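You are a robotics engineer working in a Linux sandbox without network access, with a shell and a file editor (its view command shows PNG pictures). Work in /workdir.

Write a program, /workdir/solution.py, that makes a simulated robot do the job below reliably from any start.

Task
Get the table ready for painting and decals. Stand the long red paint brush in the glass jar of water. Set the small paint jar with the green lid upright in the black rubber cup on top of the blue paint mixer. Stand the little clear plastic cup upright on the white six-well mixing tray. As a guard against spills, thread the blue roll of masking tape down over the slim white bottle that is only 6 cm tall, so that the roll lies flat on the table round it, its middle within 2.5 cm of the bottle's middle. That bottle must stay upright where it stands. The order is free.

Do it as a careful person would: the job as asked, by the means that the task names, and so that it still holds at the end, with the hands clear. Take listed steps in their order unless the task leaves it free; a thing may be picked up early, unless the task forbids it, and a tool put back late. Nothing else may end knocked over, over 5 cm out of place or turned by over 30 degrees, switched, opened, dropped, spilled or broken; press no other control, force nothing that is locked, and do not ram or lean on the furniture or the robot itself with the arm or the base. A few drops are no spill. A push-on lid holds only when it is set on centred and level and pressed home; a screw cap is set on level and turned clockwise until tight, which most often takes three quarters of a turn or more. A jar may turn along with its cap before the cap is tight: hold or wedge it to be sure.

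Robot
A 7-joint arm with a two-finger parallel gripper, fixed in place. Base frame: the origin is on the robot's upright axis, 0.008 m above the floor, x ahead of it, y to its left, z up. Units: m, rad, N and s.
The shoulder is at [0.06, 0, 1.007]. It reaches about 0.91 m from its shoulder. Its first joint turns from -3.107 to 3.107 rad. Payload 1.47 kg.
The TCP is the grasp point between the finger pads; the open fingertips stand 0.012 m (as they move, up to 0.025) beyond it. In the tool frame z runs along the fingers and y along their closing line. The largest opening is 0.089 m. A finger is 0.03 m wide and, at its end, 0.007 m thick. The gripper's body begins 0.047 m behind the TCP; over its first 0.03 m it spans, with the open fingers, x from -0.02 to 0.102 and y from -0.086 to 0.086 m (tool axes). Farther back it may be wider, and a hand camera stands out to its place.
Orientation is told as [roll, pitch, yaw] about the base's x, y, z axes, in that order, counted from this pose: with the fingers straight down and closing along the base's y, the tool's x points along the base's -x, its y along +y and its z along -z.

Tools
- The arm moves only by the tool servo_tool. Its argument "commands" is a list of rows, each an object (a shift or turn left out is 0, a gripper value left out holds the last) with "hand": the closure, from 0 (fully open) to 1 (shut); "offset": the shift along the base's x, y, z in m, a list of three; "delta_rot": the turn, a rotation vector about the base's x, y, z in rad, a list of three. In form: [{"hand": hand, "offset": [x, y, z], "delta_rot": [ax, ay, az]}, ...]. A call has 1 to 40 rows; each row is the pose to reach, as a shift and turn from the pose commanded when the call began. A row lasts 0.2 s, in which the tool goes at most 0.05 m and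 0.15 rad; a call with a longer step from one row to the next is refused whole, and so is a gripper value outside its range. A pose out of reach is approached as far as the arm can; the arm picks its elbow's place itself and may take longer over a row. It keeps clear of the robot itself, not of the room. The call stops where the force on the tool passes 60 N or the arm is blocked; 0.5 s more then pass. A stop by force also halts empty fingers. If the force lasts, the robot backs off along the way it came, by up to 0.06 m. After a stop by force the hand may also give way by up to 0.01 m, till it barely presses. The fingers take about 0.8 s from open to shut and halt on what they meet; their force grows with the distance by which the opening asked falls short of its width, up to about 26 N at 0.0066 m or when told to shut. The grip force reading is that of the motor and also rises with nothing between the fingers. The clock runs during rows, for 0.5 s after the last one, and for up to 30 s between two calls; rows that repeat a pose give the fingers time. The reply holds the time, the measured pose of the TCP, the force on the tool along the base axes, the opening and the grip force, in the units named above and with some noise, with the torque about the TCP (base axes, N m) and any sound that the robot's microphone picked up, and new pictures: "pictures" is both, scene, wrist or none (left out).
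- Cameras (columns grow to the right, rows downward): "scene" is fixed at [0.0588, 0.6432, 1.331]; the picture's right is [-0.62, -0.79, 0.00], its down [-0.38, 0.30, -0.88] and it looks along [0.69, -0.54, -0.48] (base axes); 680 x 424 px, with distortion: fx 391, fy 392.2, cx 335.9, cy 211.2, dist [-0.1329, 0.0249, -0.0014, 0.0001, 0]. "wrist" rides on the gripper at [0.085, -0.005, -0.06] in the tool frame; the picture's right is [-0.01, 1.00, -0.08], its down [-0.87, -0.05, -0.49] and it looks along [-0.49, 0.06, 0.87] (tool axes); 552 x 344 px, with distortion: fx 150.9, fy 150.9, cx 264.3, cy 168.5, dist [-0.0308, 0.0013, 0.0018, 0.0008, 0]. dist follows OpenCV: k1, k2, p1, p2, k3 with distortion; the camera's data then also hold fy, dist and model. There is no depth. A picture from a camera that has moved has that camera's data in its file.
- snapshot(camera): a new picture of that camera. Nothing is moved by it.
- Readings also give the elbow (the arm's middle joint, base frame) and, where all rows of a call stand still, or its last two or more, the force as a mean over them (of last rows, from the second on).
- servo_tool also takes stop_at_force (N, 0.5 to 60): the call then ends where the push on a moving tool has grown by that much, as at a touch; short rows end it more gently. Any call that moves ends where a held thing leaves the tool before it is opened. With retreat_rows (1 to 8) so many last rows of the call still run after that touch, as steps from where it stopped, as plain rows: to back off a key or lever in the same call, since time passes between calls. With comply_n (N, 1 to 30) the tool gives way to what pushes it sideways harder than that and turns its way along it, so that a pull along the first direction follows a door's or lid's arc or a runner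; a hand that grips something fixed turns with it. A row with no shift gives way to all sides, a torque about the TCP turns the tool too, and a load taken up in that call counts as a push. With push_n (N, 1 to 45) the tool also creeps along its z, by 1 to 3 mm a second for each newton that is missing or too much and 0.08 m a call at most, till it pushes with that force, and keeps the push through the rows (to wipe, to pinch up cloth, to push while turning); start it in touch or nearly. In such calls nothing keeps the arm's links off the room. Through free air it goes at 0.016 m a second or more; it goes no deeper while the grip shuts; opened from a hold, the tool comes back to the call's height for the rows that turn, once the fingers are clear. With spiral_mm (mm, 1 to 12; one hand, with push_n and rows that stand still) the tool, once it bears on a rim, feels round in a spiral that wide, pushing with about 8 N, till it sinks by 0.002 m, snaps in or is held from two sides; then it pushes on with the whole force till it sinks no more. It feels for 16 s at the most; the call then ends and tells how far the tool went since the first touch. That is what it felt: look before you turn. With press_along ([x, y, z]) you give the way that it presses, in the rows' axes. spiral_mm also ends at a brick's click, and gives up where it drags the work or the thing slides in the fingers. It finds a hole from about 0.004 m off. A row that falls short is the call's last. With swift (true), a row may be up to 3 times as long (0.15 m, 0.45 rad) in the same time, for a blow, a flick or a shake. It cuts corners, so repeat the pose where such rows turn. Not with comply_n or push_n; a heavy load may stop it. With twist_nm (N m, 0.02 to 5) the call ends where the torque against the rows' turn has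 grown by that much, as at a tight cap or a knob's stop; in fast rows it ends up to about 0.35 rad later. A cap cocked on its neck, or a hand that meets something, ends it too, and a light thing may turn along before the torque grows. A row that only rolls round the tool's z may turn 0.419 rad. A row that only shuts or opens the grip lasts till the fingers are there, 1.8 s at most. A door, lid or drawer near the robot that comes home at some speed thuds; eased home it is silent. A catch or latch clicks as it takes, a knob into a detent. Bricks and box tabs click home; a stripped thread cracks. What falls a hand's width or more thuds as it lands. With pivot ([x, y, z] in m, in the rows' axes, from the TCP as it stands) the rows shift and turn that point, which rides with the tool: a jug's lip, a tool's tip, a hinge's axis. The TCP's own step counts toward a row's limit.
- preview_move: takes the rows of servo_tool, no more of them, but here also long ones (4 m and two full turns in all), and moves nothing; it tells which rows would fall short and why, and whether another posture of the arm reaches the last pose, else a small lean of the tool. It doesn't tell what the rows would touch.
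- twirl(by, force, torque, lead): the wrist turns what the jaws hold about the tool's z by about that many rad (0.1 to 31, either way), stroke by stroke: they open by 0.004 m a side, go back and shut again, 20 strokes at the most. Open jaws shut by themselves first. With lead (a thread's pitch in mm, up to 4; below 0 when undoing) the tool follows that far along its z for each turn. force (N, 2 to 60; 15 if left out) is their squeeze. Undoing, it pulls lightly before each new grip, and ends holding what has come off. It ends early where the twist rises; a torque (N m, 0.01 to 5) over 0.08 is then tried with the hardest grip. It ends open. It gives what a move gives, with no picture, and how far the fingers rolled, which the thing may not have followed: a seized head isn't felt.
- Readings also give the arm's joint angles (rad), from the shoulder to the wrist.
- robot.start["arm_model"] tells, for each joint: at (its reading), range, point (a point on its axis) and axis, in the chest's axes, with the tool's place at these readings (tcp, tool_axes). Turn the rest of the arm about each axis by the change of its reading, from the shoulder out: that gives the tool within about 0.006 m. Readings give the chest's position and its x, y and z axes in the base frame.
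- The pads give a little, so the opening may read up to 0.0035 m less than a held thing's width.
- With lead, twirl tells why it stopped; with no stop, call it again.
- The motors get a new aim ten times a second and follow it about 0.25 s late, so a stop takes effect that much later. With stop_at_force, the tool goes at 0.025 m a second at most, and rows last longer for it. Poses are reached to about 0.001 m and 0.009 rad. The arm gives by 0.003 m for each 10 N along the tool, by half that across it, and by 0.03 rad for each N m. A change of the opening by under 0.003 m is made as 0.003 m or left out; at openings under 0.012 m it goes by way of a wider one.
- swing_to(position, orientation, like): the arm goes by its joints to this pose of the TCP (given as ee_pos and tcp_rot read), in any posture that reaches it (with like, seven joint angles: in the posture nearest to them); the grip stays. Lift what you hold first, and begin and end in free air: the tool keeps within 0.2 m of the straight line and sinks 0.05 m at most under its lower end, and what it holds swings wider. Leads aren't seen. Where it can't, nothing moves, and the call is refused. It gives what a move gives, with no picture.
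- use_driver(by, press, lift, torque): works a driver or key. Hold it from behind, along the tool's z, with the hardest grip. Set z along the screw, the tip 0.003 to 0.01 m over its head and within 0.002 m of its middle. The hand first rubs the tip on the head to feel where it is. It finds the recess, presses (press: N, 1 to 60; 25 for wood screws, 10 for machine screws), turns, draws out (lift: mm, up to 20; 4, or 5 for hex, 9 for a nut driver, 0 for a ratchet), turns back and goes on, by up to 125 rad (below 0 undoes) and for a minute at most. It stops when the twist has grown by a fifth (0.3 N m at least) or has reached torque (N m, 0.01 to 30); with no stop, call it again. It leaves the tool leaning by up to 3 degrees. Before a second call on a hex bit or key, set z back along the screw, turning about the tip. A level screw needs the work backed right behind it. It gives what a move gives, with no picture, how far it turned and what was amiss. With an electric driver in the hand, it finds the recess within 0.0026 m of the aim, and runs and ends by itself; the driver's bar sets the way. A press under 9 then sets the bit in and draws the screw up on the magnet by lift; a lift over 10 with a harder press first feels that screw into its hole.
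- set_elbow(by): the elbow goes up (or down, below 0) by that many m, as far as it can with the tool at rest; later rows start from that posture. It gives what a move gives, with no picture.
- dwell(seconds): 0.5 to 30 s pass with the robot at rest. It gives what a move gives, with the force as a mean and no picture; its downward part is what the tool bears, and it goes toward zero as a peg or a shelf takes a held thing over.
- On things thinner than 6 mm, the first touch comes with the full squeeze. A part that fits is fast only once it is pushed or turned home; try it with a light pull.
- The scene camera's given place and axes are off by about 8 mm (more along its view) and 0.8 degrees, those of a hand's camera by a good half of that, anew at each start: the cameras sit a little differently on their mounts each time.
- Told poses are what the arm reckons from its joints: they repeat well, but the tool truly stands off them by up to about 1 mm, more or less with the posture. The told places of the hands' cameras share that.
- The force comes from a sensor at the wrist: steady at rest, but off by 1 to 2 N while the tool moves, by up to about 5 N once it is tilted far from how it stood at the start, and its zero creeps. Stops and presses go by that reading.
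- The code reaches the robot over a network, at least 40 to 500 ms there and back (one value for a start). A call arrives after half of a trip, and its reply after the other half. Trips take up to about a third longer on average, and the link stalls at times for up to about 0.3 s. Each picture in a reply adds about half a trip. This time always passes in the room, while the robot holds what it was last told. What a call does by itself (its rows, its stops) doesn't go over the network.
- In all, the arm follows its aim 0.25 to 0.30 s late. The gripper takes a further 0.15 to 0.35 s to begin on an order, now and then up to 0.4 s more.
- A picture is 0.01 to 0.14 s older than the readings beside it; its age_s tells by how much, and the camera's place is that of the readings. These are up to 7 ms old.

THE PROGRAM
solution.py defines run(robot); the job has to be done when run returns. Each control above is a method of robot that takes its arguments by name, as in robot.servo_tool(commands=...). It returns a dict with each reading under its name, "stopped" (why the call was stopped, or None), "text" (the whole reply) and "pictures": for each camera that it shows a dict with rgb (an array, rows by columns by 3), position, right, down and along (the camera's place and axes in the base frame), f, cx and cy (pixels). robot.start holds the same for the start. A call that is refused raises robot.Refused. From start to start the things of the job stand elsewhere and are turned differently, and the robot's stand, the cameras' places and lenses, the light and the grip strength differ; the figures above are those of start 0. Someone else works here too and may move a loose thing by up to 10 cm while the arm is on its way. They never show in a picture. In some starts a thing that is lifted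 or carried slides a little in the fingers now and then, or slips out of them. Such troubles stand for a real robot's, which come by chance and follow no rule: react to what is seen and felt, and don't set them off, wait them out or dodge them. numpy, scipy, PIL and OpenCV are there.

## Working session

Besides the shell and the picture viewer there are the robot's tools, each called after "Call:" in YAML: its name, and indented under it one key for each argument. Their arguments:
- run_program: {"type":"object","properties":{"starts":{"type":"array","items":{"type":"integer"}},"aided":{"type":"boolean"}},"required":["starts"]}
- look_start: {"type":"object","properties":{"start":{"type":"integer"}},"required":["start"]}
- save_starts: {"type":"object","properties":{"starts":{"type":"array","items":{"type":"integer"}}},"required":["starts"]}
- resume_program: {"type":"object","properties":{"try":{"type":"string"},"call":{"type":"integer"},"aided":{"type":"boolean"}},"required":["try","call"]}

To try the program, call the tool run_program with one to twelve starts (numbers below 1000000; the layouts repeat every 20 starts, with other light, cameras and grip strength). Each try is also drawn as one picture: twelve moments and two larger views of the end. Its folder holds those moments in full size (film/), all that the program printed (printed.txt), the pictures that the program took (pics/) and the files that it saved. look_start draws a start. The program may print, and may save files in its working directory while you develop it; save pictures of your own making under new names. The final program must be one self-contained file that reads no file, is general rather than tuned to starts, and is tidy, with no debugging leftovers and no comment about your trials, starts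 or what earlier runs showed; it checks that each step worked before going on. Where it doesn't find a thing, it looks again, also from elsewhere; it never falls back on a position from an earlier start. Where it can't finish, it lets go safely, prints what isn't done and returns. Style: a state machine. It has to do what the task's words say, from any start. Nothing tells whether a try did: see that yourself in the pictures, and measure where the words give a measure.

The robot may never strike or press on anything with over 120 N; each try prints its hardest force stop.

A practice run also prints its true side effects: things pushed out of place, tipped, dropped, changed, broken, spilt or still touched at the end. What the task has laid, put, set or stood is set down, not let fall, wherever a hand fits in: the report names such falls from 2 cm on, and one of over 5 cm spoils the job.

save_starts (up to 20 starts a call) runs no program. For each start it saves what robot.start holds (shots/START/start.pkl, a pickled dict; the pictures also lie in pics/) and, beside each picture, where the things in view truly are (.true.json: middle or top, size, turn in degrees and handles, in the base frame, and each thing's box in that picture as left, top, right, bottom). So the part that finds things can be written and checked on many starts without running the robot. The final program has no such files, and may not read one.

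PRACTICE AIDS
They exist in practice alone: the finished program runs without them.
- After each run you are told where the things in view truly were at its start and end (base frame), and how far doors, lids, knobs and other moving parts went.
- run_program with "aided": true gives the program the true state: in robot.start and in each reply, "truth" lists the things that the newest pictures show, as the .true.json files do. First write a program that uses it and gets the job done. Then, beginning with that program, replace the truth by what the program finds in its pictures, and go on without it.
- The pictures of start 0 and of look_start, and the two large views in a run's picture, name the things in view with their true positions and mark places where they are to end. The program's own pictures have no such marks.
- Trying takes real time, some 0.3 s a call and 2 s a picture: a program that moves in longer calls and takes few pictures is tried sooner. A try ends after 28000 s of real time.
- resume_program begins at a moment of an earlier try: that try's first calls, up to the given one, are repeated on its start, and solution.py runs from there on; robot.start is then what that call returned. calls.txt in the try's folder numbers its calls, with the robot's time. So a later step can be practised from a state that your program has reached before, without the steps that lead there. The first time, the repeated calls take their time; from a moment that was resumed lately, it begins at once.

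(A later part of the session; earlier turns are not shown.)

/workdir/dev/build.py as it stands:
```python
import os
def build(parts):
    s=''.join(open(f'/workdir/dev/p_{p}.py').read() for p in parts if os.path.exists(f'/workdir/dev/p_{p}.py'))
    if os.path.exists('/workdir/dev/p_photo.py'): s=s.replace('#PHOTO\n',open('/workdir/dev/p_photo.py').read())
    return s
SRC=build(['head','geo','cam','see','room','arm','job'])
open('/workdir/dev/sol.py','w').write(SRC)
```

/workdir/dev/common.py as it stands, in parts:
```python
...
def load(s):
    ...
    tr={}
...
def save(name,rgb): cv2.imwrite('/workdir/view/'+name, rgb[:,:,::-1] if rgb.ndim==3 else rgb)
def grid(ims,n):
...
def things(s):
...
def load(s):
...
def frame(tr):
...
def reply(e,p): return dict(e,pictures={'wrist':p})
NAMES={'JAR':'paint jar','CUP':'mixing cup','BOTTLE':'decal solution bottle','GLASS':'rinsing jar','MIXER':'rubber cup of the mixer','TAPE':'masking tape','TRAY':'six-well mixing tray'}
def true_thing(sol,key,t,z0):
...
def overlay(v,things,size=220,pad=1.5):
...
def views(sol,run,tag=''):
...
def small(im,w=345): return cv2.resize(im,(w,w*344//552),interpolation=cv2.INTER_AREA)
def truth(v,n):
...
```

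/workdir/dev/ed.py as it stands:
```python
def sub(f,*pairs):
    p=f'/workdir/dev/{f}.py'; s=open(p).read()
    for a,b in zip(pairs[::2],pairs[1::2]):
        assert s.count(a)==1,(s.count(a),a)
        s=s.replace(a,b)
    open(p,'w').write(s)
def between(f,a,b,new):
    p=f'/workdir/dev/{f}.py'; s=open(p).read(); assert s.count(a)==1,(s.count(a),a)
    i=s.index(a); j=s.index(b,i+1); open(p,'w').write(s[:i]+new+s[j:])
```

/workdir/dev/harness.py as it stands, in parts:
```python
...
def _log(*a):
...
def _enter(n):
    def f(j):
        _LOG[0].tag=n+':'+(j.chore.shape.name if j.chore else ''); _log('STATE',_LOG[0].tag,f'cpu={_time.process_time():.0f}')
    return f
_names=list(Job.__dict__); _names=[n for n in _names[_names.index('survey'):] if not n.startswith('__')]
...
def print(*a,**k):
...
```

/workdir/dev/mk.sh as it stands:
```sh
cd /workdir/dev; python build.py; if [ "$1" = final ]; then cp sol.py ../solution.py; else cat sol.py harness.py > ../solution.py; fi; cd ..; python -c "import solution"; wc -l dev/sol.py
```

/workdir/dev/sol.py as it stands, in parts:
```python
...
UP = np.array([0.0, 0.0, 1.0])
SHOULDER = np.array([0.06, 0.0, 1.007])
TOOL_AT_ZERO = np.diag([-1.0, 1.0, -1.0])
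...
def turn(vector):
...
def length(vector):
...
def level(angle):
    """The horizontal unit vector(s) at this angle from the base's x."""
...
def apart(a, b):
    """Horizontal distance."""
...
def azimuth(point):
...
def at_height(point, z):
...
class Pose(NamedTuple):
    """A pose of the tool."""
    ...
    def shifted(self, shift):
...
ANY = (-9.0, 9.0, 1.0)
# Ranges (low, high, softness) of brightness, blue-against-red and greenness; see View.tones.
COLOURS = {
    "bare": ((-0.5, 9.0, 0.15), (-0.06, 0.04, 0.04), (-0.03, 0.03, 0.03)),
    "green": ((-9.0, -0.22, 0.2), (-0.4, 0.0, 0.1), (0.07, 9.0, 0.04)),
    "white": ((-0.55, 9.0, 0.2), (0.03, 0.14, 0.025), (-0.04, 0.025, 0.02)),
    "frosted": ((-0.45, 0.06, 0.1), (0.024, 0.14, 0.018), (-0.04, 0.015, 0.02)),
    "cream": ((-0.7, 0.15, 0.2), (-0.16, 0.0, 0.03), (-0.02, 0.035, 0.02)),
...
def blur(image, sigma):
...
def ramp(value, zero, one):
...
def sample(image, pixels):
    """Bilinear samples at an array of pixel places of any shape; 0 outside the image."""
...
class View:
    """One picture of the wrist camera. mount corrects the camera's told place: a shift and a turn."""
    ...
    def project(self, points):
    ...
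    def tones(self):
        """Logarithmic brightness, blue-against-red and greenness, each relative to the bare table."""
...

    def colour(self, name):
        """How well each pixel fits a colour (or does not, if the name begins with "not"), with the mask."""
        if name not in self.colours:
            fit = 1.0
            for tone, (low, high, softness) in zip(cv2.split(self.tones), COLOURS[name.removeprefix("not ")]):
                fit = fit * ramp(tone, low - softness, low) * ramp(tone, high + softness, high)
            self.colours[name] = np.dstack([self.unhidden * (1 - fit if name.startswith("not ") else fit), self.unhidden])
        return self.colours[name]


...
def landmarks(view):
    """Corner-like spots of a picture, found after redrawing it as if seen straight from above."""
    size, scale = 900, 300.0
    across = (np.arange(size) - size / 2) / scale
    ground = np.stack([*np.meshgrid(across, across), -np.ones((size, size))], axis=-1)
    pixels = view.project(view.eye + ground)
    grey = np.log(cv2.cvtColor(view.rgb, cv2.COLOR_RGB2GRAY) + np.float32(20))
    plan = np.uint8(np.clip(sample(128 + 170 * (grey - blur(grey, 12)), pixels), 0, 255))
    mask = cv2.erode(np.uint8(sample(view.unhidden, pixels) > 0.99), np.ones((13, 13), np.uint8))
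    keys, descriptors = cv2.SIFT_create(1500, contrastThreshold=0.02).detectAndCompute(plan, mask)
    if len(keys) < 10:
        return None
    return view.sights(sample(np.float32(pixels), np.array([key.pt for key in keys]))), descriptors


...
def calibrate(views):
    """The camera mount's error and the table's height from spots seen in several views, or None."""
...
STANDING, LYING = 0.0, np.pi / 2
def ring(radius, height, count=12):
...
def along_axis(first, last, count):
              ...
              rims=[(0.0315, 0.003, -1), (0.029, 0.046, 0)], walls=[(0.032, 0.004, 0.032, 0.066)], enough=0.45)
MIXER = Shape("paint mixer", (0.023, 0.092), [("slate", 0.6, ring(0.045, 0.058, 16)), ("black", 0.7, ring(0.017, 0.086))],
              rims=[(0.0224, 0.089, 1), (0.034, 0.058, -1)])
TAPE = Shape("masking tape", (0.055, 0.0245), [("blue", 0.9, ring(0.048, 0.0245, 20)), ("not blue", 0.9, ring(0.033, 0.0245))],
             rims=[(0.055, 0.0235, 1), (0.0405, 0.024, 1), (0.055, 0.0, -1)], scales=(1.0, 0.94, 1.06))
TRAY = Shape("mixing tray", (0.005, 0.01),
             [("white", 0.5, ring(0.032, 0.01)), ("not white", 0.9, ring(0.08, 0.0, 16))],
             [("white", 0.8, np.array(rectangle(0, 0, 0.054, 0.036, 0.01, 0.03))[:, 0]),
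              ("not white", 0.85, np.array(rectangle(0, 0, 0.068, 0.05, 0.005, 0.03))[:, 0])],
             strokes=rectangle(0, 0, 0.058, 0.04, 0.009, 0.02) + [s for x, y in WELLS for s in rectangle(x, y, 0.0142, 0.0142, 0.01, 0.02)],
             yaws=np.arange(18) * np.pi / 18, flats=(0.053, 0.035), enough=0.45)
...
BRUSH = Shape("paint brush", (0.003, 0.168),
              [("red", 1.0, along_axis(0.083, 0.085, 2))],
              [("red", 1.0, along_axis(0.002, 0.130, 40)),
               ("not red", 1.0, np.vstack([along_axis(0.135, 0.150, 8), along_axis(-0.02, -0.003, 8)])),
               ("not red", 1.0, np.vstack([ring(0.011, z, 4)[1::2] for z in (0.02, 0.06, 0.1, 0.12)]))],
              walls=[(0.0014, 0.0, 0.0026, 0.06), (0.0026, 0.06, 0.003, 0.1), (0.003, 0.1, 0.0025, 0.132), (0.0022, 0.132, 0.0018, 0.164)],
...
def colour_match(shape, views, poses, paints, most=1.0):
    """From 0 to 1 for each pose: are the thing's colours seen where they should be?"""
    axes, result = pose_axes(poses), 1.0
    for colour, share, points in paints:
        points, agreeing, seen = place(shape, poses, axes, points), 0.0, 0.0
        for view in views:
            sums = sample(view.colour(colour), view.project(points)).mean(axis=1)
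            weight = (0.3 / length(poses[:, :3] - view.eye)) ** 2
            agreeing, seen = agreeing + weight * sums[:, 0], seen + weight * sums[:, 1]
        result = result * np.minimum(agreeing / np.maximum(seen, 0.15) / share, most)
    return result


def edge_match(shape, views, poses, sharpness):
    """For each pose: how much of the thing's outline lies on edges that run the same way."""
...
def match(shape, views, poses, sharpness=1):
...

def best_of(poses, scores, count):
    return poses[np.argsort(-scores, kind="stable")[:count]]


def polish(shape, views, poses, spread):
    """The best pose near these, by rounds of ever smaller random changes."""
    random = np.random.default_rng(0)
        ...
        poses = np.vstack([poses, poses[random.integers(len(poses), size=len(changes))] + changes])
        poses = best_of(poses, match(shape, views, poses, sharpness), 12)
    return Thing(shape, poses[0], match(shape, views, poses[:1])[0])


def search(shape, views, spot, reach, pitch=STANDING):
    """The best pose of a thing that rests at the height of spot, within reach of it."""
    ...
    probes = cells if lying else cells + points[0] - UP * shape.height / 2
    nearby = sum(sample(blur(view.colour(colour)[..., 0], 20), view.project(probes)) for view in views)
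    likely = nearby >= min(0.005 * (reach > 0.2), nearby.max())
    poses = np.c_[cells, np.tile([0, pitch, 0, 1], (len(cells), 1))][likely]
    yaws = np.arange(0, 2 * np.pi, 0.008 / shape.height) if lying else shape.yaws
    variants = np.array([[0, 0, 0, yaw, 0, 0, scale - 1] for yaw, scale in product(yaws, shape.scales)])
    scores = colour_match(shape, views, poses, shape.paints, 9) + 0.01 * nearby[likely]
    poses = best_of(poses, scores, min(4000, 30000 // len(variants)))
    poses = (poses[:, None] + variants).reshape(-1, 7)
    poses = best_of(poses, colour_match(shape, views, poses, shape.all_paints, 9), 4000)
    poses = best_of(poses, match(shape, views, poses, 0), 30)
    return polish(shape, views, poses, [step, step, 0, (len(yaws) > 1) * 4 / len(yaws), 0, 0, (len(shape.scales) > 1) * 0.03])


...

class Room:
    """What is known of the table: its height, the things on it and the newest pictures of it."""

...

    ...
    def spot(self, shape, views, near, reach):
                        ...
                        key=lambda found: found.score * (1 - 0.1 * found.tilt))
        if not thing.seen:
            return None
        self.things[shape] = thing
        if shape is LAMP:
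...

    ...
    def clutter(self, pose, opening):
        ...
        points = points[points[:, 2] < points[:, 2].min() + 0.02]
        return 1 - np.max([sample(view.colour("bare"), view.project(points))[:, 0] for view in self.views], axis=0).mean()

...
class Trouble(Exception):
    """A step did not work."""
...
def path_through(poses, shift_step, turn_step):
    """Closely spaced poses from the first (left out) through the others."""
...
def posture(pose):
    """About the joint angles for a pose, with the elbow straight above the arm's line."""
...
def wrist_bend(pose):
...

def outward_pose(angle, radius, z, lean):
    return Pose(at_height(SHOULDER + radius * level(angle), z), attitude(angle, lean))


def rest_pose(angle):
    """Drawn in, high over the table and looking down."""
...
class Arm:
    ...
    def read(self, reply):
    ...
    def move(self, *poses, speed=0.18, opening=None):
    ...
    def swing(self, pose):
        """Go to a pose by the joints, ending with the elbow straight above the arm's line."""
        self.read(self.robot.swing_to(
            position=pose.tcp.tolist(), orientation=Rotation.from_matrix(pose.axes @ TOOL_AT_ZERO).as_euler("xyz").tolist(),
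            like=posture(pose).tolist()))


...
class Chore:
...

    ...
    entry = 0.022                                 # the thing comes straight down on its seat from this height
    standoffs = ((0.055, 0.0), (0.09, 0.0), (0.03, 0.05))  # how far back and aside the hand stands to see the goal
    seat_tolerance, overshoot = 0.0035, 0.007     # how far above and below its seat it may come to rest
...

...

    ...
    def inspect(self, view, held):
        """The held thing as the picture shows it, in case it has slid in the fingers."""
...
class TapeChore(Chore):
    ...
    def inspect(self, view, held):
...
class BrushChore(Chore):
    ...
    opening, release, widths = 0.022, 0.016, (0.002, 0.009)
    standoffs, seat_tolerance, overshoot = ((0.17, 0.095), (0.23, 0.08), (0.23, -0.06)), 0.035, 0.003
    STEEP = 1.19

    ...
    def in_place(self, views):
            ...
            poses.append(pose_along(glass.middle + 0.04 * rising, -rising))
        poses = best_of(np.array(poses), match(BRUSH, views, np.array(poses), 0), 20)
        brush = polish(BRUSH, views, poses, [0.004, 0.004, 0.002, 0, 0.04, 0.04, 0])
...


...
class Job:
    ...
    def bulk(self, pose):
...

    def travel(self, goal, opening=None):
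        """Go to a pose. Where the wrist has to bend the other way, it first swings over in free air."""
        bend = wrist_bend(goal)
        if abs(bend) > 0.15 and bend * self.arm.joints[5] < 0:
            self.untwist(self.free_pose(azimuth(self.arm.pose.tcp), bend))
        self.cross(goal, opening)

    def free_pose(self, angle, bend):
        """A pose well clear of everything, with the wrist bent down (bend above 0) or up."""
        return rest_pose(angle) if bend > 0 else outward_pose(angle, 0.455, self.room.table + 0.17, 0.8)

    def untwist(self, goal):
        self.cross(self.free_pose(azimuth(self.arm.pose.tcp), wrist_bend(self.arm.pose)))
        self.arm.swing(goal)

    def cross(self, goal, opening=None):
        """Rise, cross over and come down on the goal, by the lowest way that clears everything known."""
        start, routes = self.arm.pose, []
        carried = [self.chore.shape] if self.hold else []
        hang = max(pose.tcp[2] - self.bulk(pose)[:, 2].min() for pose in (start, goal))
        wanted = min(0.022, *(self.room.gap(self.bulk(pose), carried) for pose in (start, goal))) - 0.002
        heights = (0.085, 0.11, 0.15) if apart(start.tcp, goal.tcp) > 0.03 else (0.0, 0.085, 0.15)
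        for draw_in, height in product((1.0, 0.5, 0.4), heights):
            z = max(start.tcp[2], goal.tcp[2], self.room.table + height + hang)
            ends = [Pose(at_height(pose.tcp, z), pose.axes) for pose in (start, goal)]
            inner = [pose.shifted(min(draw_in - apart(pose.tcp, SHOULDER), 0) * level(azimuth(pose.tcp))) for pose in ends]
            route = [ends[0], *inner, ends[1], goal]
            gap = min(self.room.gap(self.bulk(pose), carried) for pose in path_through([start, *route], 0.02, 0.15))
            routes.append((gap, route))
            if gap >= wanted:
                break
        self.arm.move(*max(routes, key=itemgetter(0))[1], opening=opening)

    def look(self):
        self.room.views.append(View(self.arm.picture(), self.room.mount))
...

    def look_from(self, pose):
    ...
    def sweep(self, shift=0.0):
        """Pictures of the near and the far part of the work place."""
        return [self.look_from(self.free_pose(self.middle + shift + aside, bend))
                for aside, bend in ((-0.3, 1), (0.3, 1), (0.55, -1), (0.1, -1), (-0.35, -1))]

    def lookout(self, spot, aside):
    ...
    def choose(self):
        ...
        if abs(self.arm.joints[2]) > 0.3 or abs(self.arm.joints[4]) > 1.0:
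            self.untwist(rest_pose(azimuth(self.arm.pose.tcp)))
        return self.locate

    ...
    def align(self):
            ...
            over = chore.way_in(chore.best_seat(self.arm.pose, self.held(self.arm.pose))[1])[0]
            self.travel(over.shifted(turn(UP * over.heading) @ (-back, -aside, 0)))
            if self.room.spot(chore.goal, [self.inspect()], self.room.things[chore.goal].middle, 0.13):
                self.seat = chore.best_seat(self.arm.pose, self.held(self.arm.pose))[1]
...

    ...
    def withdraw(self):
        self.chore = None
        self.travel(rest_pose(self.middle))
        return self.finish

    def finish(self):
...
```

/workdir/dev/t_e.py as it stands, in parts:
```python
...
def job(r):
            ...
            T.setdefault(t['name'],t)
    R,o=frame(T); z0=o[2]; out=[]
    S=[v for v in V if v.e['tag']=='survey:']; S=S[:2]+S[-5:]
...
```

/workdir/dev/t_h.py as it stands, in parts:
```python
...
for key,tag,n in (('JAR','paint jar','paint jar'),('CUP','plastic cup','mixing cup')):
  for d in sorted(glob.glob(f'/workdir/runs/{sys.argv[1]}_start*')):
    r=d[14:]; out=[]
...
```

View /workdir/view/f.png

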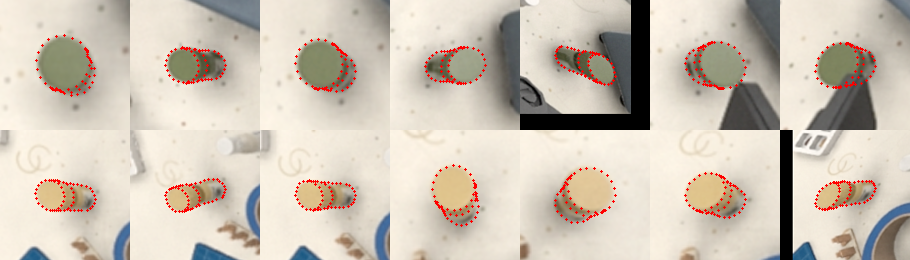

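```bash
cd /workdir/dev; python - <<'EOF'
from sol import *
from common import *
A=[]
for s in range(20):
    st,tr=load(s); R,o=frame(tr); a=azimuth(np.array(st['ee_pos']))
    f=lambda n: np.round((np.array(tr[n]['centre'])-o)@R,2)[:2].tolist() if n in tr else None
    b=tr['paint brush']
    print(s,'start az',round(a,2),'mixer',round(azimuth(o)-a,2),'tray',round(azimuth(np.array(tr['six-well mixing tray']['centre']))-a,2),'| brush',f('paint brush'),round((b['yaw']-tr['rubber cup of the mixer']['yaw']+180)%360-180),'cup',f('mixing cup'),'sh',np.round((SHOULDER-o)@R,2)[:2].tolist())
print([t for t in things(5) if 'table' in t['name']][0]); st,tr=load(5); R,o=frame(tr); print((np.array(tr['white work table']['top'])-o)@R)
EOF
```

```text
0 start az -0.35 mixer 0.3 tray 1.0 | brush [-0.22, -0.11] -173 cup [-0.34, -0.06] sh [-0.38, -0.4]
1 start az 0.09 mixer -0.19 tray 0.47 | brush [-0.07, -0.11] -172 cup [-0.28, -0.07] sh [-0.46, -0.42]
2 start az -1.33 mixer 0.28 tray 1.01 | brush [-0.27, -0.06] 173 cup [-0.37, -0.1] sh [-0.5, -0.33]
3 start az -0.49 mixer 0.57 tray 1.23 | brush [-0.16, -0.08] 12 cup [-0.29, -0.07] sh [-0.44, -0.44]
4 start az 0.62 mixer -0.63 tray 0.14 | brush [-0.2, -0.08] -9 cup [-0.28, -0.12] sh [-0.4, -0.39]
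5 start az 0.76 mixer -0.87 tray -0.21 | brush [-0.19, -0.08] -172 cup [-0.34, -0.1] sh [-0.41, -0.4]
6 start az 0.96 mixer -0.87 tray -0.18 | brush [-0.16, -0.12] 174 cup [-0.27, -0.07] sh [-0.38, -0.38]
7 start az 1.14 mixer -1.03 tray -0.31 | brush [-0.14, -0.08] -2 cup [-0.2, -0.02] sh [-0.38, -0.42]
8 start az 0.04 mixer -0.24 tray 0.61 | brush [-0.08, -0.09] 173 cup [-0.39, -0.06] sh [-0.45, -0.37]
9 start az 1.54 mixer -0.85 tray -0.2 | brush [-0.15, -0.07] -14 cup [-0.39, -0.09] sh [-0.4, -0.39]
10 start az 0.32 mixer -0.48 tray 0.45 | brush [-0.11, -0.08] -8 cup [-0.39, -0.09] sh [-0.38, -0.36]
11 start az 0.77 mixer -0.82 tray 0.04 | brush [-0.16, -0.08] 167 cup [-0.34, -0.07] sh [-0.42, -0.37]
12 start az 1.84 mixer -1.01 tray -0.17 | brush [-0.18, -0.09] 155 cup [-0.38, -0.05] sh [-0.37, -0.39]
13 start az 0.07 mixer -0.07 tray 0.65 | brush [-0.24, -0.1] 164 cup [-0.37, -0.06] sh [-0.43, -0.37]
14 start az 0.93 mixer -0.88 tray -0.11 | brush [-0.2, -0.1] 3 cup [-0.36, -0.11] sh [-0.45, -0.41]
15 start az -1.5 mixer 0.54 tray 1.41 | brush [-0.23, -0.1] -155 cup [-0.18, 0.01] sh [-0.48, -0.34]
16 start az 1.49 mixer -0.66 tray 0.03 | brush [-0.25, -0.07] -172 cup [-0.38, -0.06] sh [-0.43, -0.39]
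17 start az 0.28 mixer -0.27 tray 0.52 | brush [-0.22, -0.06] -1 cup [-0.4, -0.08] sh [-0.44, -0.42]
18 start az 0.37 mixer 0.34 tray 1.11 | brush [-0.19, -0.06] -13 cup [-0.33, -0.07] sh [-0.41, -0.38]
19 start az -0.07 mixer -0.01 tray 0.61 | brush [-0.34, -0.07] -168 cup [-0.19, 0.01] sh [-0.4, -0.42]
{'name': 'white work table', 'top': [0.308, 0.532, 0.77], 'size': [1.56, 0.48], 'yaw': -50.0}
[-0.65894383  0.13257838  0.        ]
```

```bash
cd /workdir/dev; ls ../runs/011_start1/film | head -20; python - <<'EOF'
import sol
from sol import *
from common import *
V=views(sol,'011_start1','paint brush'); V=[v for v in V if 36<=v.e['n']<=52 or v.e['tag'].startswith('approach')][-6:]
for v in V: print(v.e['n'],v.e['tag'],truth(v,'paint brush'))
save('f.png',grid([small(v.rgb) for v in V],3))
EOF
```

```text
00_0s.png
01_24s.png
02_62s.png
03_90s.png
04_114s.png
05_146s.png
06_174s.png
07_217s.png
08_275s.png
09_344s.png
10_426s.png
11_522s.png
28 approach:paint brush {'name': 'paint brush', 'centre': [0.546, -0.085, 0.767], 'size': [0.168, 0.006, 0.007], 'yaw': 140.0, 'tilt': 1, 'foot_top_z': [0.762, 0.772]}
31 approach:paint brush {'name': 'paint brush', 'centre': [0.546, -0.085, 0.767], 'size': [0.168, 0.006, 0.007], 'yaw': 140.0, 'tilt': 1, 'foot_top_z': [0.762, 0.772]}
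33 approach:paint brush {'name': 'paint brush', 'centre': [0.546, -0.085, 0.767], 'size': [0.168, 0.006, 0.007], 'yaw': 140.0, 'tilt': 1, 'foot_top_z': [0.762, 0.772]}
35 approach:paint brush {'name': 'paint brush', 'centre': [0.546, -0.085, 0.767], 'size': [0.168, 0.006, 0.007], 'yaw': 140.0, 'tilt': 1, 'foot_top_z': [0.762, 0.772]}
42 lift:paint brush {'name': 'paint brush', 'centre': [0.546, -0.085, 0.797], 'size': [0.168, 0.006, 0.007], 'yaw': 141.0, 'tilt': 1, 'foot_top_z': [0.792, 0.802]}
49 locate:paint brush {'name': 'paint brush', 'centre': [0.477, -0.137, 0.007], 'size': [0.168, 0.006, 0.007], 'yaw': -12.0, 'tilt': 150, 'foot_top_z': [0.001, 0.013]}
```

View /workdir/view/f.png

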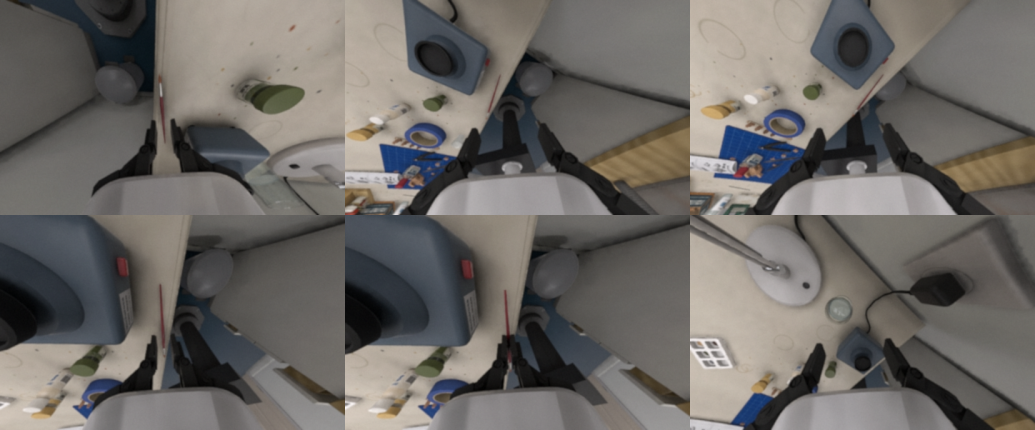

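```bash
cd /workdir/dev
python - <<'EOF'
from ed import *
sub('p_cam','# Ranges (low, high, softness) of brightness, blue-against-red and greenness; see View.tones.',
'# Ranges (low, high, softness) of brightness, blue-against-red, greenness and green-against-red; see View.tones.',
'"green": ((-9.0, -0.22, 0.2), (-0.4, 0.0, 0.1), (0.07, 9.0, 0.04)),','"green": ((-9.0, -0.22, 0.2), (-0.4, 0.02, 0.08), (0.07, 9.0, 0.04), (0.02, 9.0, 0.05)),')
s=open('p_photo.py').read(); i=s.index('    def colour(')
open('p_photo.py','w').write(s[:i]+'''    def colour(self, name):
        """From 0 to 1, how well each pixel fits a colour."""
        if name not in self.colours:
            fit, (bright, bluish, greenish) = self.unhidden, cv2.split(self.tones)
            for tone, (low, high, softness) in zip((bright, bluish, greenish, greenish + bluish / 2), COLOURS[name]):
                fit = fit * ramp(tone, low - softness, low) * ramp(tone, high + softness, high)
            self.colours[name] = fit
        return self.colours[name]
''')
sub('p_see',
'''            sums = sample(view.colour(colour), view.project(points)).mean(axis=1)
            weight = (0.3 / length(poses[:, :3] - view.eye)) ** 2
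            agreeing, seen = agreeing + weight * sums[:, 0], seen + weight * sums[:, 1]
''','''            pixels, weight = view.project(points), (0.3 / length(poses[:, :3] - view.eye)) ** 2
            agreeing = agreeing + weight * sample(view.colour(colour.removeprefix("not ")), pixels).mean(axis=1)
            seen = seen + weight * sample(view.unhidden, pixels).mean(axis=1)
        if colour.startswith("not "):
            agreeing = seen - agreeing
''',
'''def best_of(poses, scores, count):
    return poses[np.argsort(-scores, kind="stable")[:count]]
''','''def best_of(count, judge, shape, views, poses, *options):
    """The poses that match best, judged in batches to spare memory."""
    scores = [judge(shape, views, batch, *options) for batch in np.array_split(poses, len(poses) // 1000 + 1)]
    return poses[np.argsort(-np.concatenate(scores), kind="stable")[:count]]
''',
'best_of(poses, match(shape, views, poses, sharpness), 12)','best_of(12, match, shape, views, poses, sharpness)',
'''    nearby = sum(sample(blur(view.colour(colour)[..., 0], 20), view.project(probes)) for view in views)
    likely = nearby >= min(0.005 * (reach > 0.2), nearby.max())
    poses = np.c_[cells, np.tile([0, pitch, 0, 1], (len(cells), 1))][likely]
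''','''    nearby = sum(sample(blur(view.colour(colour), 20), view.project(probes)) for view in views)
    cells = cells[np.argsort(-nearby)[:max(np.sum(nearby > 0.005), 3000)]]
    poses = np.c_[cells, np.tile([0, pitch, 0, 1], (len(cells), 1))]
''',
'''    scores = colour_match(shape, views, poses, shape.paints, 9) + 0.01 * nearby[likely]
    poses = best_of(poses, scores, min(4000, 30000 // len(variants)))
    poses = (poses[:, None] + variants).reshape(-1, 7)
    poses = best_of(poses, colour_match(shape, views, poses, shape.all_paints, 9), 4000)
    poses = best_of(poses, match(shape, views, poses, 0), 30)
''','''    poses = best_of(min(4000, 30000 // len(variants)), colour_match, shape, views, poses, shape.paints, np.inf)
    poses = best_of(4000, colour_match, shape, views, (poses[:, None] + variants).reshape(-1, 7), shape.all_paints, np.inf)
    poses = best_of(30, match, shape, views, poses, 0)
''')
sub('p_room','view.project(points))[:, 0] for view','view.project(points)) for view')
sub('p_arm','''def outward_pose(angle, radius, z, lean):
''','''def outward_pose(angle, radius, z, lean):
    angle = np.clip(angle, -1.75, 1.75)
''')
between('p_job','    def travel(self','    def look(self)','''    def travel(self, goal, opening=None):
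        """Go to a pose. Where the wrist has to bend the other way, it first swings over above the table."""
        bend = wrist_bend(goal)
        if abs(bend) > 0.15 and bend * self.arm.joints[5] < 0:
            down, up = outward_pose(self.middle, 0.43, self.room.table + 0.14, 0.15), self.far_sight(0.0)
            self.cross(down if wrist_bend(self.arm.pose) > 0 else up)
            self.arm.swing(down if bend > 0 else up)
        self.cross(goal, opening)

    def cross(self, goal, opening=None):
        """Rise, cross over and come down on the goal, by the lowest way that clears everything known."""
        start, routes = self.arm.pose, []
        carried = [self.chore.shape] if self.hold else []
        tops = np.array([start.tcp[2], goal.tcp[2]])
        lows = np.array([self.bulk(pose)[:, 2].min() for pose in (start, goal)]) - self.room.table
        wanted = min(0.022, *(self.room.gap(self.bulk(pose), carried) for pose in (start, goal))) - 0.002
        heights = (0.065, 0.085, 0.115, 0.15) if apart(start.tcp, goal.tcp) > 0.03 else (0.0, 0.085, 0.15)
        for draw_in, flat, height in product((1.0, 0.5, 0.4), (False, True), heights):
            levels = tops + np.maximum(height - lows, 0)
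            ends = [Pose(at_height(pose.tcp, levels.max() if flat else z), pose.axes) for pose, z in zip((start, goal), levels)]
            inner = [pose.shifted(min(draw_in - apart(pose.tcp, SHOULDER), 0) * level(azimuth(pose.tcp))) for pose in ends]
            route = [ends[0], *inner, ends[1], goal]
            gap = min(self.room.gap(self.bulk(pose), carried) for pose in path_through([start, *route], 0.02, 0.15))
            routes.append((gap, route))
            if gap >= wanted:
                break
        self.arm.move(*max(routes, key=itemgetter(0))[1], opening=opening)

    def far_sight(self, aside):
        """A pose from which the camera sees the far part of the table."""
        return outward_pose(self.middle + aside, 0.455, self.room.table + 0.17, 0.8)

''')
sub('p_job',
'''        return [self.look_from(self.free_pose(self.middle + shift + aside, bend))
                for aside, bend in ((-0.3, 1), (0.3, 1), (0.55, -1), (0.1, -1), (-0.35, -1))]
''','''        poses = [rest_pose(self.middle + shift + aside) for aside in (-0.3, 0.3)]
        poses += [self.far_sight(shift + aside) for aside in (0.55, -0.35, 0.1)]
        return [self.look_from(pose) for pose in poses]
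''',
'''            self.untwist(rest_pose(azimuth(self.arm.pose.tcp)))
''','''            self.travel(rest_pose(self.middle))
            self.arm.swing(rest_pose(self.middle))
''',
'best_of(np.array(poses), match(BRUSH, views, np.array(poses), 0), 20)','best_of(20, match, BRUSH, views, np.array(poses), 0)',
'''    standoffs = ((0.055, 0.0), (0.09, 0.0), (0.03, 0.05))  # how far back and aside the hand stands to see the goal''',
'''    standoffs = ((0.055, 0.0), (0.09, 0.0), (0.06, 0.5))  # how far the hand stands back and turns aside to see the goal''',
'((0.17, 0.095), (0.23, 0.08), (0.23, -0.06))','((0.19, 0.45), (0.24, 0.4), (0.22, -0.45))',
'''            self.travel(over.shifted(turn(UP * over.heading) @ (-back, -aside, 0)))
''','''            self.travel(Pose(over.tcp - back * level(over.heading), turn(-aside * UP) @ over.axes))
''')
sub('p_arm','''        self.read(self.robot.swing_to(
            position=pose.tcp.tolist(), orientation=Rotation.from_matrix(pose.axes @ TOOL_AT_ZERO).as_euler("xyz").tolist(),
            like=posture(pose).tolist()))
''','''        angles = Rotation.from_matrix(pose.axes @ TOOL_AT_ZERO).as_euler("xyz")
        reply = self.read(self.robot.swing_to(position=pose.tcp.tolist(), orientation=angles.tolist(), like=posture(pose).tolist()))
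        if reply["stopped"]:
            raise Trouble(reply["stopped"])
''')
EOF
cat > t_k.py <<'EOF'
import build,sol,sys,inspect,resource
from sol import *
from common import *
from multiprocessing import Pool
cv2.setNumThreads(1)
src=inspect.getsource(sol.landmarks)
def job(a):
    r,ss=a; exec(src.replace('900, 300.0',ss),sol.__dict__)
    V=views(sol,r,'survey'); 
    if len(V)<8: return None
    z=np.median([t['foot_top_z'][0] for v in V for t in v.e['truth'] if t['name'] in('paint mixer','masking tape','rinsing jar')])
    a=calibrate(V[:3]); b=calibrate(V[:2]+V[-5:]); return (a[1]-z)*1000 if a else np.nan,(b[1]-z)*1000,resource.getrusage(resource.RUSAGE_SELF).ru_maxrss//1024
runs=[d[14:] for d in sorted(glob.glob(f'/workdir/runs/{sys.argv[1]}_start*'))]
for ss in sys.argv[2:]:
    with Pool(2,maxtasksperchild=1) as P: O=np.array([o for o in P.map(job,[(r,ss) for r in runs],1) if o])
    print(ss,'first',np.nanstd(O[:,0]).round(1),np.isnan(O[:,0]).sum(),'second mean',O[:,1].mean().round(1),'sd',O[:,1].std().round(1),'max',np.abs(O[:,1]).max().round(1),'mem',O[:,2].max())
EOF
export OMP_NUM_THREADS=1; python t_k.py '01[01]' '900, 300.0' '660, 220.0' '540, 180.0'
```

```text
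900, 300.0 first 2.3 3 second mean 0.8 sd 1.6 max 4.0 mem 346.0
660, 220.0 first 2.2 2 second mean 0.6 sd 1.6 max 4.1 mem 217.0
540, 180.0 first 1.8 3 second mean 0.5 sd 1.7 max 3.9 mem 169.0
```

```bash
cd /workdir/dev && sed -i 's/900, 300.0/600, 200.0/' p_cam.py && python - <<'EOF'
s=open('t_e.py').read()
s=s.replace("    R,o=frame(T); z0","    if len(V)<10: return []\n    R,o=frame(T); z0")
open('t_e.py','w').write(s)
EOF
export OMP_NUM_THREADS=1; time python t_e.py 011; python seg.py 011_start1 'locate:paint brush' 22 | grep -v seat
```

```text
JAR survey true min 0.76 (1) med 0.82 | false max 0.24 (19 [-0.28, 0.28]) | err med 1.2 max 2.2 (13) lying/standing 0.56
JAR locate true min 0.84 (13) med 0.90 | false max 0.32 (13 [-0.09, -0.03]) | err med 0.9 max 3.4 (13) lying/standing 0.70
JAR hover true min 0.86 (13) med 0.88 | false max 0.45 (13 [-0.09, -0.03]) | err med 1.1 max 4.8 (13) lying/standing 0.66
CUP survey true min 0.51 (1) med 0.64 | false max 0.51 (1 [-0.34, 0.31]) | err med 1.6 max 2.4 (7) lying/standing 0.80
CUP locate true min 0.56 (2) med 0.67 | false max 0.48 (9 [-0.29, -0.23]) | err med 1.2 max 4.2 (1) lying/standing 0.88
CUP hover true min 0.00 (1) med 0.71 | false max 0.43 (15 [-0.23, 0.13]) | err med 0.9 max 129.5 (1) 
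BOTTLE survey true min 0.48 (3) med 0.79 | false max 0.35 (2 [0.05, -0.41]) | err med 1.4 max 2.6 (3) 
BOTTLE align true min 0.63 (3) med 0.72 | false max 0.39 (3 [-0.31, 0.2]) | err med 0.7 max 2.4 (1) 
GLASS survey true min 0.69 (3) med 0.76 | false max 0.37 (3 [0.19, 0.1]) | err med 1.9 max 3.1 (9) 
GLASS align true min 0.50 (19) med 0.76 | false max 0.33 (2 [0.09, 0.25]) | err med 2.6 max 4.4 (9) 
MIXER survey true min 0.82 (5) med 0.87 | false max 0.14 (7 [-0.52, -0.12]) | err med 1.6 max 2.5 (3) 
MIXER align true min 0.90 (5) med 0.95 | false max 0.09 (15 [-0.03, -0.09]) | err med 1.2 max 2.1 (13) 
TAPE survey true min 0.97 (2) med 0.98 | false max 0.24 (1 [-0.73, 0.04]) | err med 0.9 max 2.1 (3) 
TAPE locate true min 0.97 (5) med 0.99 | false max 0.19 (13 [-0.48, -0.02]) | err med 0.9 max 2.4 (3) 
TAPE hover true min 0.95 (5) med 0.98 | false max 0.20 (3 [-0.45, 0.03]) | err med 0.6 max 2.0 (1) 
TRAY survey true min 0.25 (0) med 0.65 | false max 0.30 (9 [-0.71, 0.17]) | err med 1.7 max 416.7 (0) 
TRAY align true min 0.73 (5) med 0.78 | false max 0.35 (3 [-0.37, 0.22]) | err med 0.9 max 2.1 (1) 
BRUSH survey true min 0.51 (1) med 0.77 | false max 0.21 (15 [-0.7, 0.03]) | err med 2.6 max 35.0 (13) 
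BRUSH locate true min 0.60 (1) med 0.86 | false max 0.07 (0 [-0.1, -0.11]) | err med 2.2 max 35.2 (1) 
BRUSH hover true min 0.76 (1) med 0.92 | false max 0.08 (19 [-0.4, 0.03]) | err med 3.1 max 4.6 (13) 
LAMP survey true min 0.75 (2) med 0.84 | false max 0.43 (9 [-0.75, 0.19]) | err med 4.7 max 8.2 (0) 
locate:paint brush
spot  paint brush s=.60 m=[.5729,-.1077,.7666] tilt=90 yaw=-40 sc=1.00 ERR=[27.0,-23.0,-.0] ttilt=1
approach:paint brush
grip [.542,-.082,.789,.0,.0,2.617] awk=.012 clut=.16
spot  paint brush s=.77 m=[.5482,-.0885,.7666] tilt=90 yaw=140 sc=1.00 ERR=[2.0,-3.0,-.0] ttilt=1
spot  paint brush s=.70 m=[.5433,-.084,.7666] tilt=90 yaw=141 sc=1.00 ERR=[-3.0,1.0,-.0] ttilt=1
grip [.546,-.086,.789,.0,.0,-.502] awk=.012 clut=.20
spot  paint brush s=.89 m=[.5443,-.0854,.7666] tilt=90 yaw=140 sc=1.00 ERR=[-2.0,-.0,-.0] ttilt=1
grasp:paint brush
lift:paint brush
inspect paint brush s=.00 m=[.5443,-.0856,.7967] tilt=90 yaw=140 sc=1.00 ERR=[-2.0,-1.0,-.0] ttilt=1 in tool [-.004,-.0,.0216] [-1.0,-.02,.0]
align:paint brush
PRINT align: stopped in row 5: the held thing left the tool; the commanded pose is now the measured one
recover:paint brush
choose:paint brush
locate:paint brush
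spot  glass jar s=.73 m=[.8224,-.0218,.805] tilt=0 yaw=0 sc=1.00 ERR=[.0,1.0,.0] ttilt=0
spot paint brush None
weak paint brush s=.23 m=[.2465,.5354,.767] tilt=90 yaw=149 sc=1.00 ERR=[-231.0,672.0,76.0] ttilt=150
real	2m34.990s
user	5m3.580s
sys	0m1.303s
```

```bash
cd /workdir/dev; export OMP_NUM_THREADS=1; python - <<'EOF'
import sol
from sol import *
from common import *
ims=[]
for r,tag in (('011_start1','locate:paint brush'),('011_start13','survey')):
    W=views(sol,r,tag); W=W[:2] if 'loc' in tag else W[:2]+W[-5:]
    t=[truth(v,'paint brush') for v in W if truth(v,'paint brush')][0]; c=np.array(t['centre']); y=np.radians(t['yaw'])
    for p in ([*c,y,LYING,0,1],[*(c-.036*level(y)),y+np.pi,LYING,0,1]):
        th=polish(BRUSH,W,np.array([p]),[.003,.003,0,.03,0,0,0]); P=th.pose[None]
        print(r,round(th.score,2),[colour_match(BRUSH,W,P,[k]).round(2)[0] for k in BRUSH.all_paints],edge_match(BRUSH,W,P,1).round(2),edge_match(BRUSH,W,P,0).round(2))
        ims.append(overlay(W[1],[th],250,1.3))
W=views(sol,'011_start0','survey'); W=W[:2]+W[-5:]; t=[truth(v,'six-well mixing tray') for v in W if truth(v,'six-well mixing tray')][0]
th=search(TRAY,W,at_height(t['centre'],t['foot_top_z'][0]),.02); P=th.pose[None]; print(th.score,[colour_match(TRAY,W,P,[k],9).round(2)[0] for k in TRAY.paints+TRAY.all_paints])
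ims+=[overlay(v,[th],250,1.6) for v in W[-4:]]
save('f.png',grid(ims,4))
EOF
grep -m3 "tray" ../runs/011_start0/out.txt
```

```text
011_start1 0.58 [np.float64(0.75), np.float64(0.99), np.float64(1.0)] [0.77] [0.72]
011_start1 0.6 [np.float64(0.75), np.float64(1.0), np.float64(1.0)] [0.8] [0.73]
011_start13 0.74 [np.float64(0.84), np.float64(1.0), np.float64(1.0)] [0.88] [0.83]
011_start13 0.75 [np.float64(0.83), np.float64(1.0), np.float64(1.0)] [0.9] [0.84]
0.6751935669015477 [np.float64(1.35), np.float64(0.58), np.float64(1.24), np.float64(1.1)]
     weak mixing tray s=0.23 m=[0.2536, 0.62, 0.7586] tilt=0 yaw=140 sc=1.00 ERR=[-411.0, 162.0, 2.0] ttilt=0
  spot mixing tray None
     weak mixing tray s=0.25 m=[0.2523, 0.6216, 0.7573] tilt=0 yaw=140 sc=1.00 ERR=[-413.0, 164.0, 0.0] ttilt=0
```

View /workdir/view/f.png

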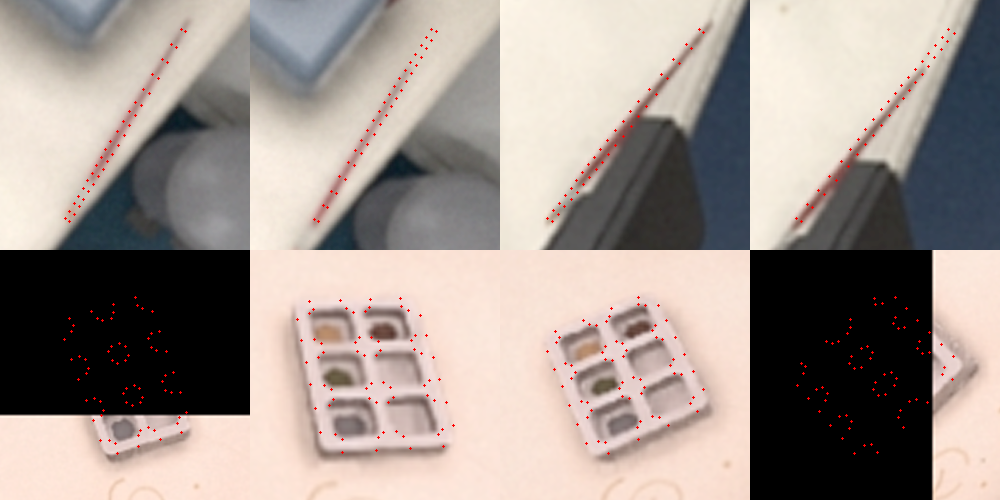

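```bash
cd /workdir/dev; export OMP_NUM_THREADS=1; python - <<'EOF'
import sol
from sol import *
from common import *
def cue(th,W):
    tot=0
    for v in W:
        redness=blur(-v.tones[...,2]-v.tones[...,1]/2,1.5)
        px=v.project(th.foot+np.array([along_axis(.005,.045,12),along_axis(.087,.127,12)])@th.axes.T)
        seen=sample(v.unhidden,px); thin,stout=(seen*sample(redness,px)).sum(1)/np.maximum(seen.sum(1),1)
        tot+=np.array([stout-thin,stout+thin])*seen.mean(1).min()
    return round(tot[0]/(tot[1]+1e-6),2),round(tot[1],2)
for d in sorted(glob.glob('/workdir/runs/01[01]_start*')):
    V=views(sol,d[14:]); 
    if len(V)<10: continue
    S=[v for v in V if v.e['tag']=='survey:']; out=[]
    for W in (S[:2]+S[-5:],[v for v in V if v.e['tag']=='locate:paint brush'][:2],[v for v in V if v.e['tag']=='approach:paint brush'][-1:]):
        t=[truth(v,'paint brush') for v in W if truth(v,'paint brush')][0]; c=np.array(t['centre']); y=np.radians(t['yaw'])
        th=polish(BRUSH,W,np.array([[*c,y,LYING,0,1]]),[.003,.003,0,.03,0,0,0]); out.append('%.2f/%.2f'%cue(th,W))
    print(d[14:],*out,end=' | ')
W=views(sol,'011_start0','survey'); v=W[-3]
save('f.png',grid([v.rgb,np.uint8(np.dstack([v.colour('white')*255]*3))],2))
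EOF
```

```text
010_start1 0.39/1.52 0.43/0.51 0.23/0.47 | 010_start10 0.40/2.36 0.43/1.47 0.15/1.01 | 010_start11 0.47/2.00 0.35/1.86 0.02/1.31 | 010_start2 0.42/0.91 0.38/0.90 0.13/0.77 | 010_start3 0.44/2.51 0.37/1.70 0.03/1.03 | 010_start4 0.40/2.24 0.47/1.14 0.10/0.91 | 010_start6 0.22/0.89 0.17/0.96 0.33/0.60 | 010_start8 0.45/1.48 0.49/0.82 0.13/0.77 | 011_start0 0.38/0.77 0.35/1.32 0.06/1.09 | 011_start1 0.42/1.44 0.42/0.51 0.05/0.57 | 011_start13 0.39/1.60 0.40/0.83 0.08/0.81 | 011_start15 0.46/0.58 0.38/1.12 0.08/0.84 | 011_start19 0.42/0.75 0.30/2.10 -0.05/1.41 | 011_start2 0.42/0.99 0.35/0.90 0.09/0.75 | 011_start3 0.43/2.56 0.36/1.68 0.07/0.99 | 011_start5 0.43/2.02 0.32/1.43 0.01/0.97 | 011_start7 0.43/1.41 0.46/1.19 0.08/0.85 | 011_start9 0.41/1.92 0.46/1.31 0.17/0.85 | 
```

View /workdir/view/f.png

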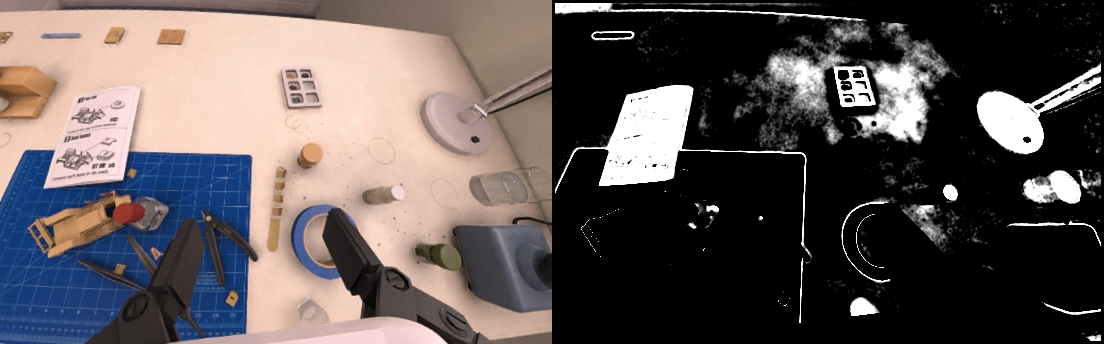

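```bash
cd /workdir/dev && python - <<'EOF'
from ed import *
sub('p_cam','''    "green":''','''    "dim": ((-9.0, -0.25, 0.1), (-9.0, 0.14, 0.05)),
    "green":''')
sub('p_see','''[("white", 0.5, ring(0.032, 0.01)), ("not white"''','''[("white", 0.5, ring(0.032, 0.01)), ("dim", 0.3, ring(0.022, 0.008)), ("not white"''')
sub('p_room','''class Room:
''','''def right_way_round(brush, views):
    """From afar, the handle's stout end by the bristles shows more red than its thin end."""
    ends, redness = np.array([along_axis(0.005, 0.045, 12), along_axis(0.087, 0.127, 12)]), np.zeros(2)
    for view in views:
        pixels = view.project(brush.foot + ends @ brush.axes.T)
        seen, red = sample(view.unhidden, pixels), sample(blur(view.tones @ np.float32([0, -0.5, -1]), 1.5), pixels)
        redness += (seen * red).sum(axis=1) / np.maximum(seen.sum(axis=1), 1) * seen.mean(axis=1).min()
    if redness[0] < 1.3 * redness[1] + 0.03:
        return brush
    turned = brush.pose + [*(-0.036 * brush.axis), np.pi, 0, 0, 0]
    return polish(BRUSH, views, turned[None], [0.003, 0.003, 0, 0.03, 0, 0, 0])


class Room:
''','''        if not thing.seen:
            return None
''','''        if shape is BRUSH:
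            thing = right_way_round(thing, views)
        if not thing.seen:
            return None
''')
s=open('harness.py').read()
s=s.replace("f'cpu={_time.process_time():.0f}')","f'cpu={_time.process_time():.0f}')\n        if n=='finish': _log('MEM',__import__('resource').getrusage(0).ru_maxrss//1024)")
open('harness.py','w').write(s)
EOF
export OMP_NUM_THREADS=1; python t_e.py '01[01]' TRAY; sh mk.sh
cat > res.py <<'EOF'
# per run: troubles, retries, final truth
import sys,re,glob
for d in sorted(glob.glob(f'/workdir/runs/{sys.argv[1]}_start*'),key=lambda d:int(d.split('start')[1])):
    try: T=open(d+'/out.txt').read()
    except OSError: continue
    S=re.findall(r'STATE (\w+):(.*?) ?cpu',T); from collections import Counter
    rep={f'{a}:{b.split()[-1]}':n for (a,b),n in Counter(S).items() if n>1 and a in('align','grasp','locate')}
    Q=[eval(q) for q in re.findall(r'q=(\[.*?\])',T)]
    jar=re.search(r'STATE set_down:paint jar(.*?)STATE',T,re.S)
    print(d[14:],rep,'jarcalls',jar and jar[1].count('#'),'j3,j5',max(abs(q[2]) for q in Q),max(abs(q[4]) for q in Q),'None:',[x.split()[-1] for x in re.findall(r'(?:spot|in_place) (.*?) ?None',T) if x],'inpl',T.count('in_place None'),re.findall(r'MEM \d+',T),set(re.findall(r'thud|click',T)) or '')
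EOF
```

```text
TRAY survey true min 0.50 (3) med 0.68 | false max 0.27 (11 [-0.72, 0.16]) | err med 2.0 max 3.4 (3) 
TRAY align true min 0.73 (5) med 0.80 | false max 0.39 (3 [-0.37, 0.22]) | err med 0.9 max 2.1 (1) 
1241 dev/sol.py
```

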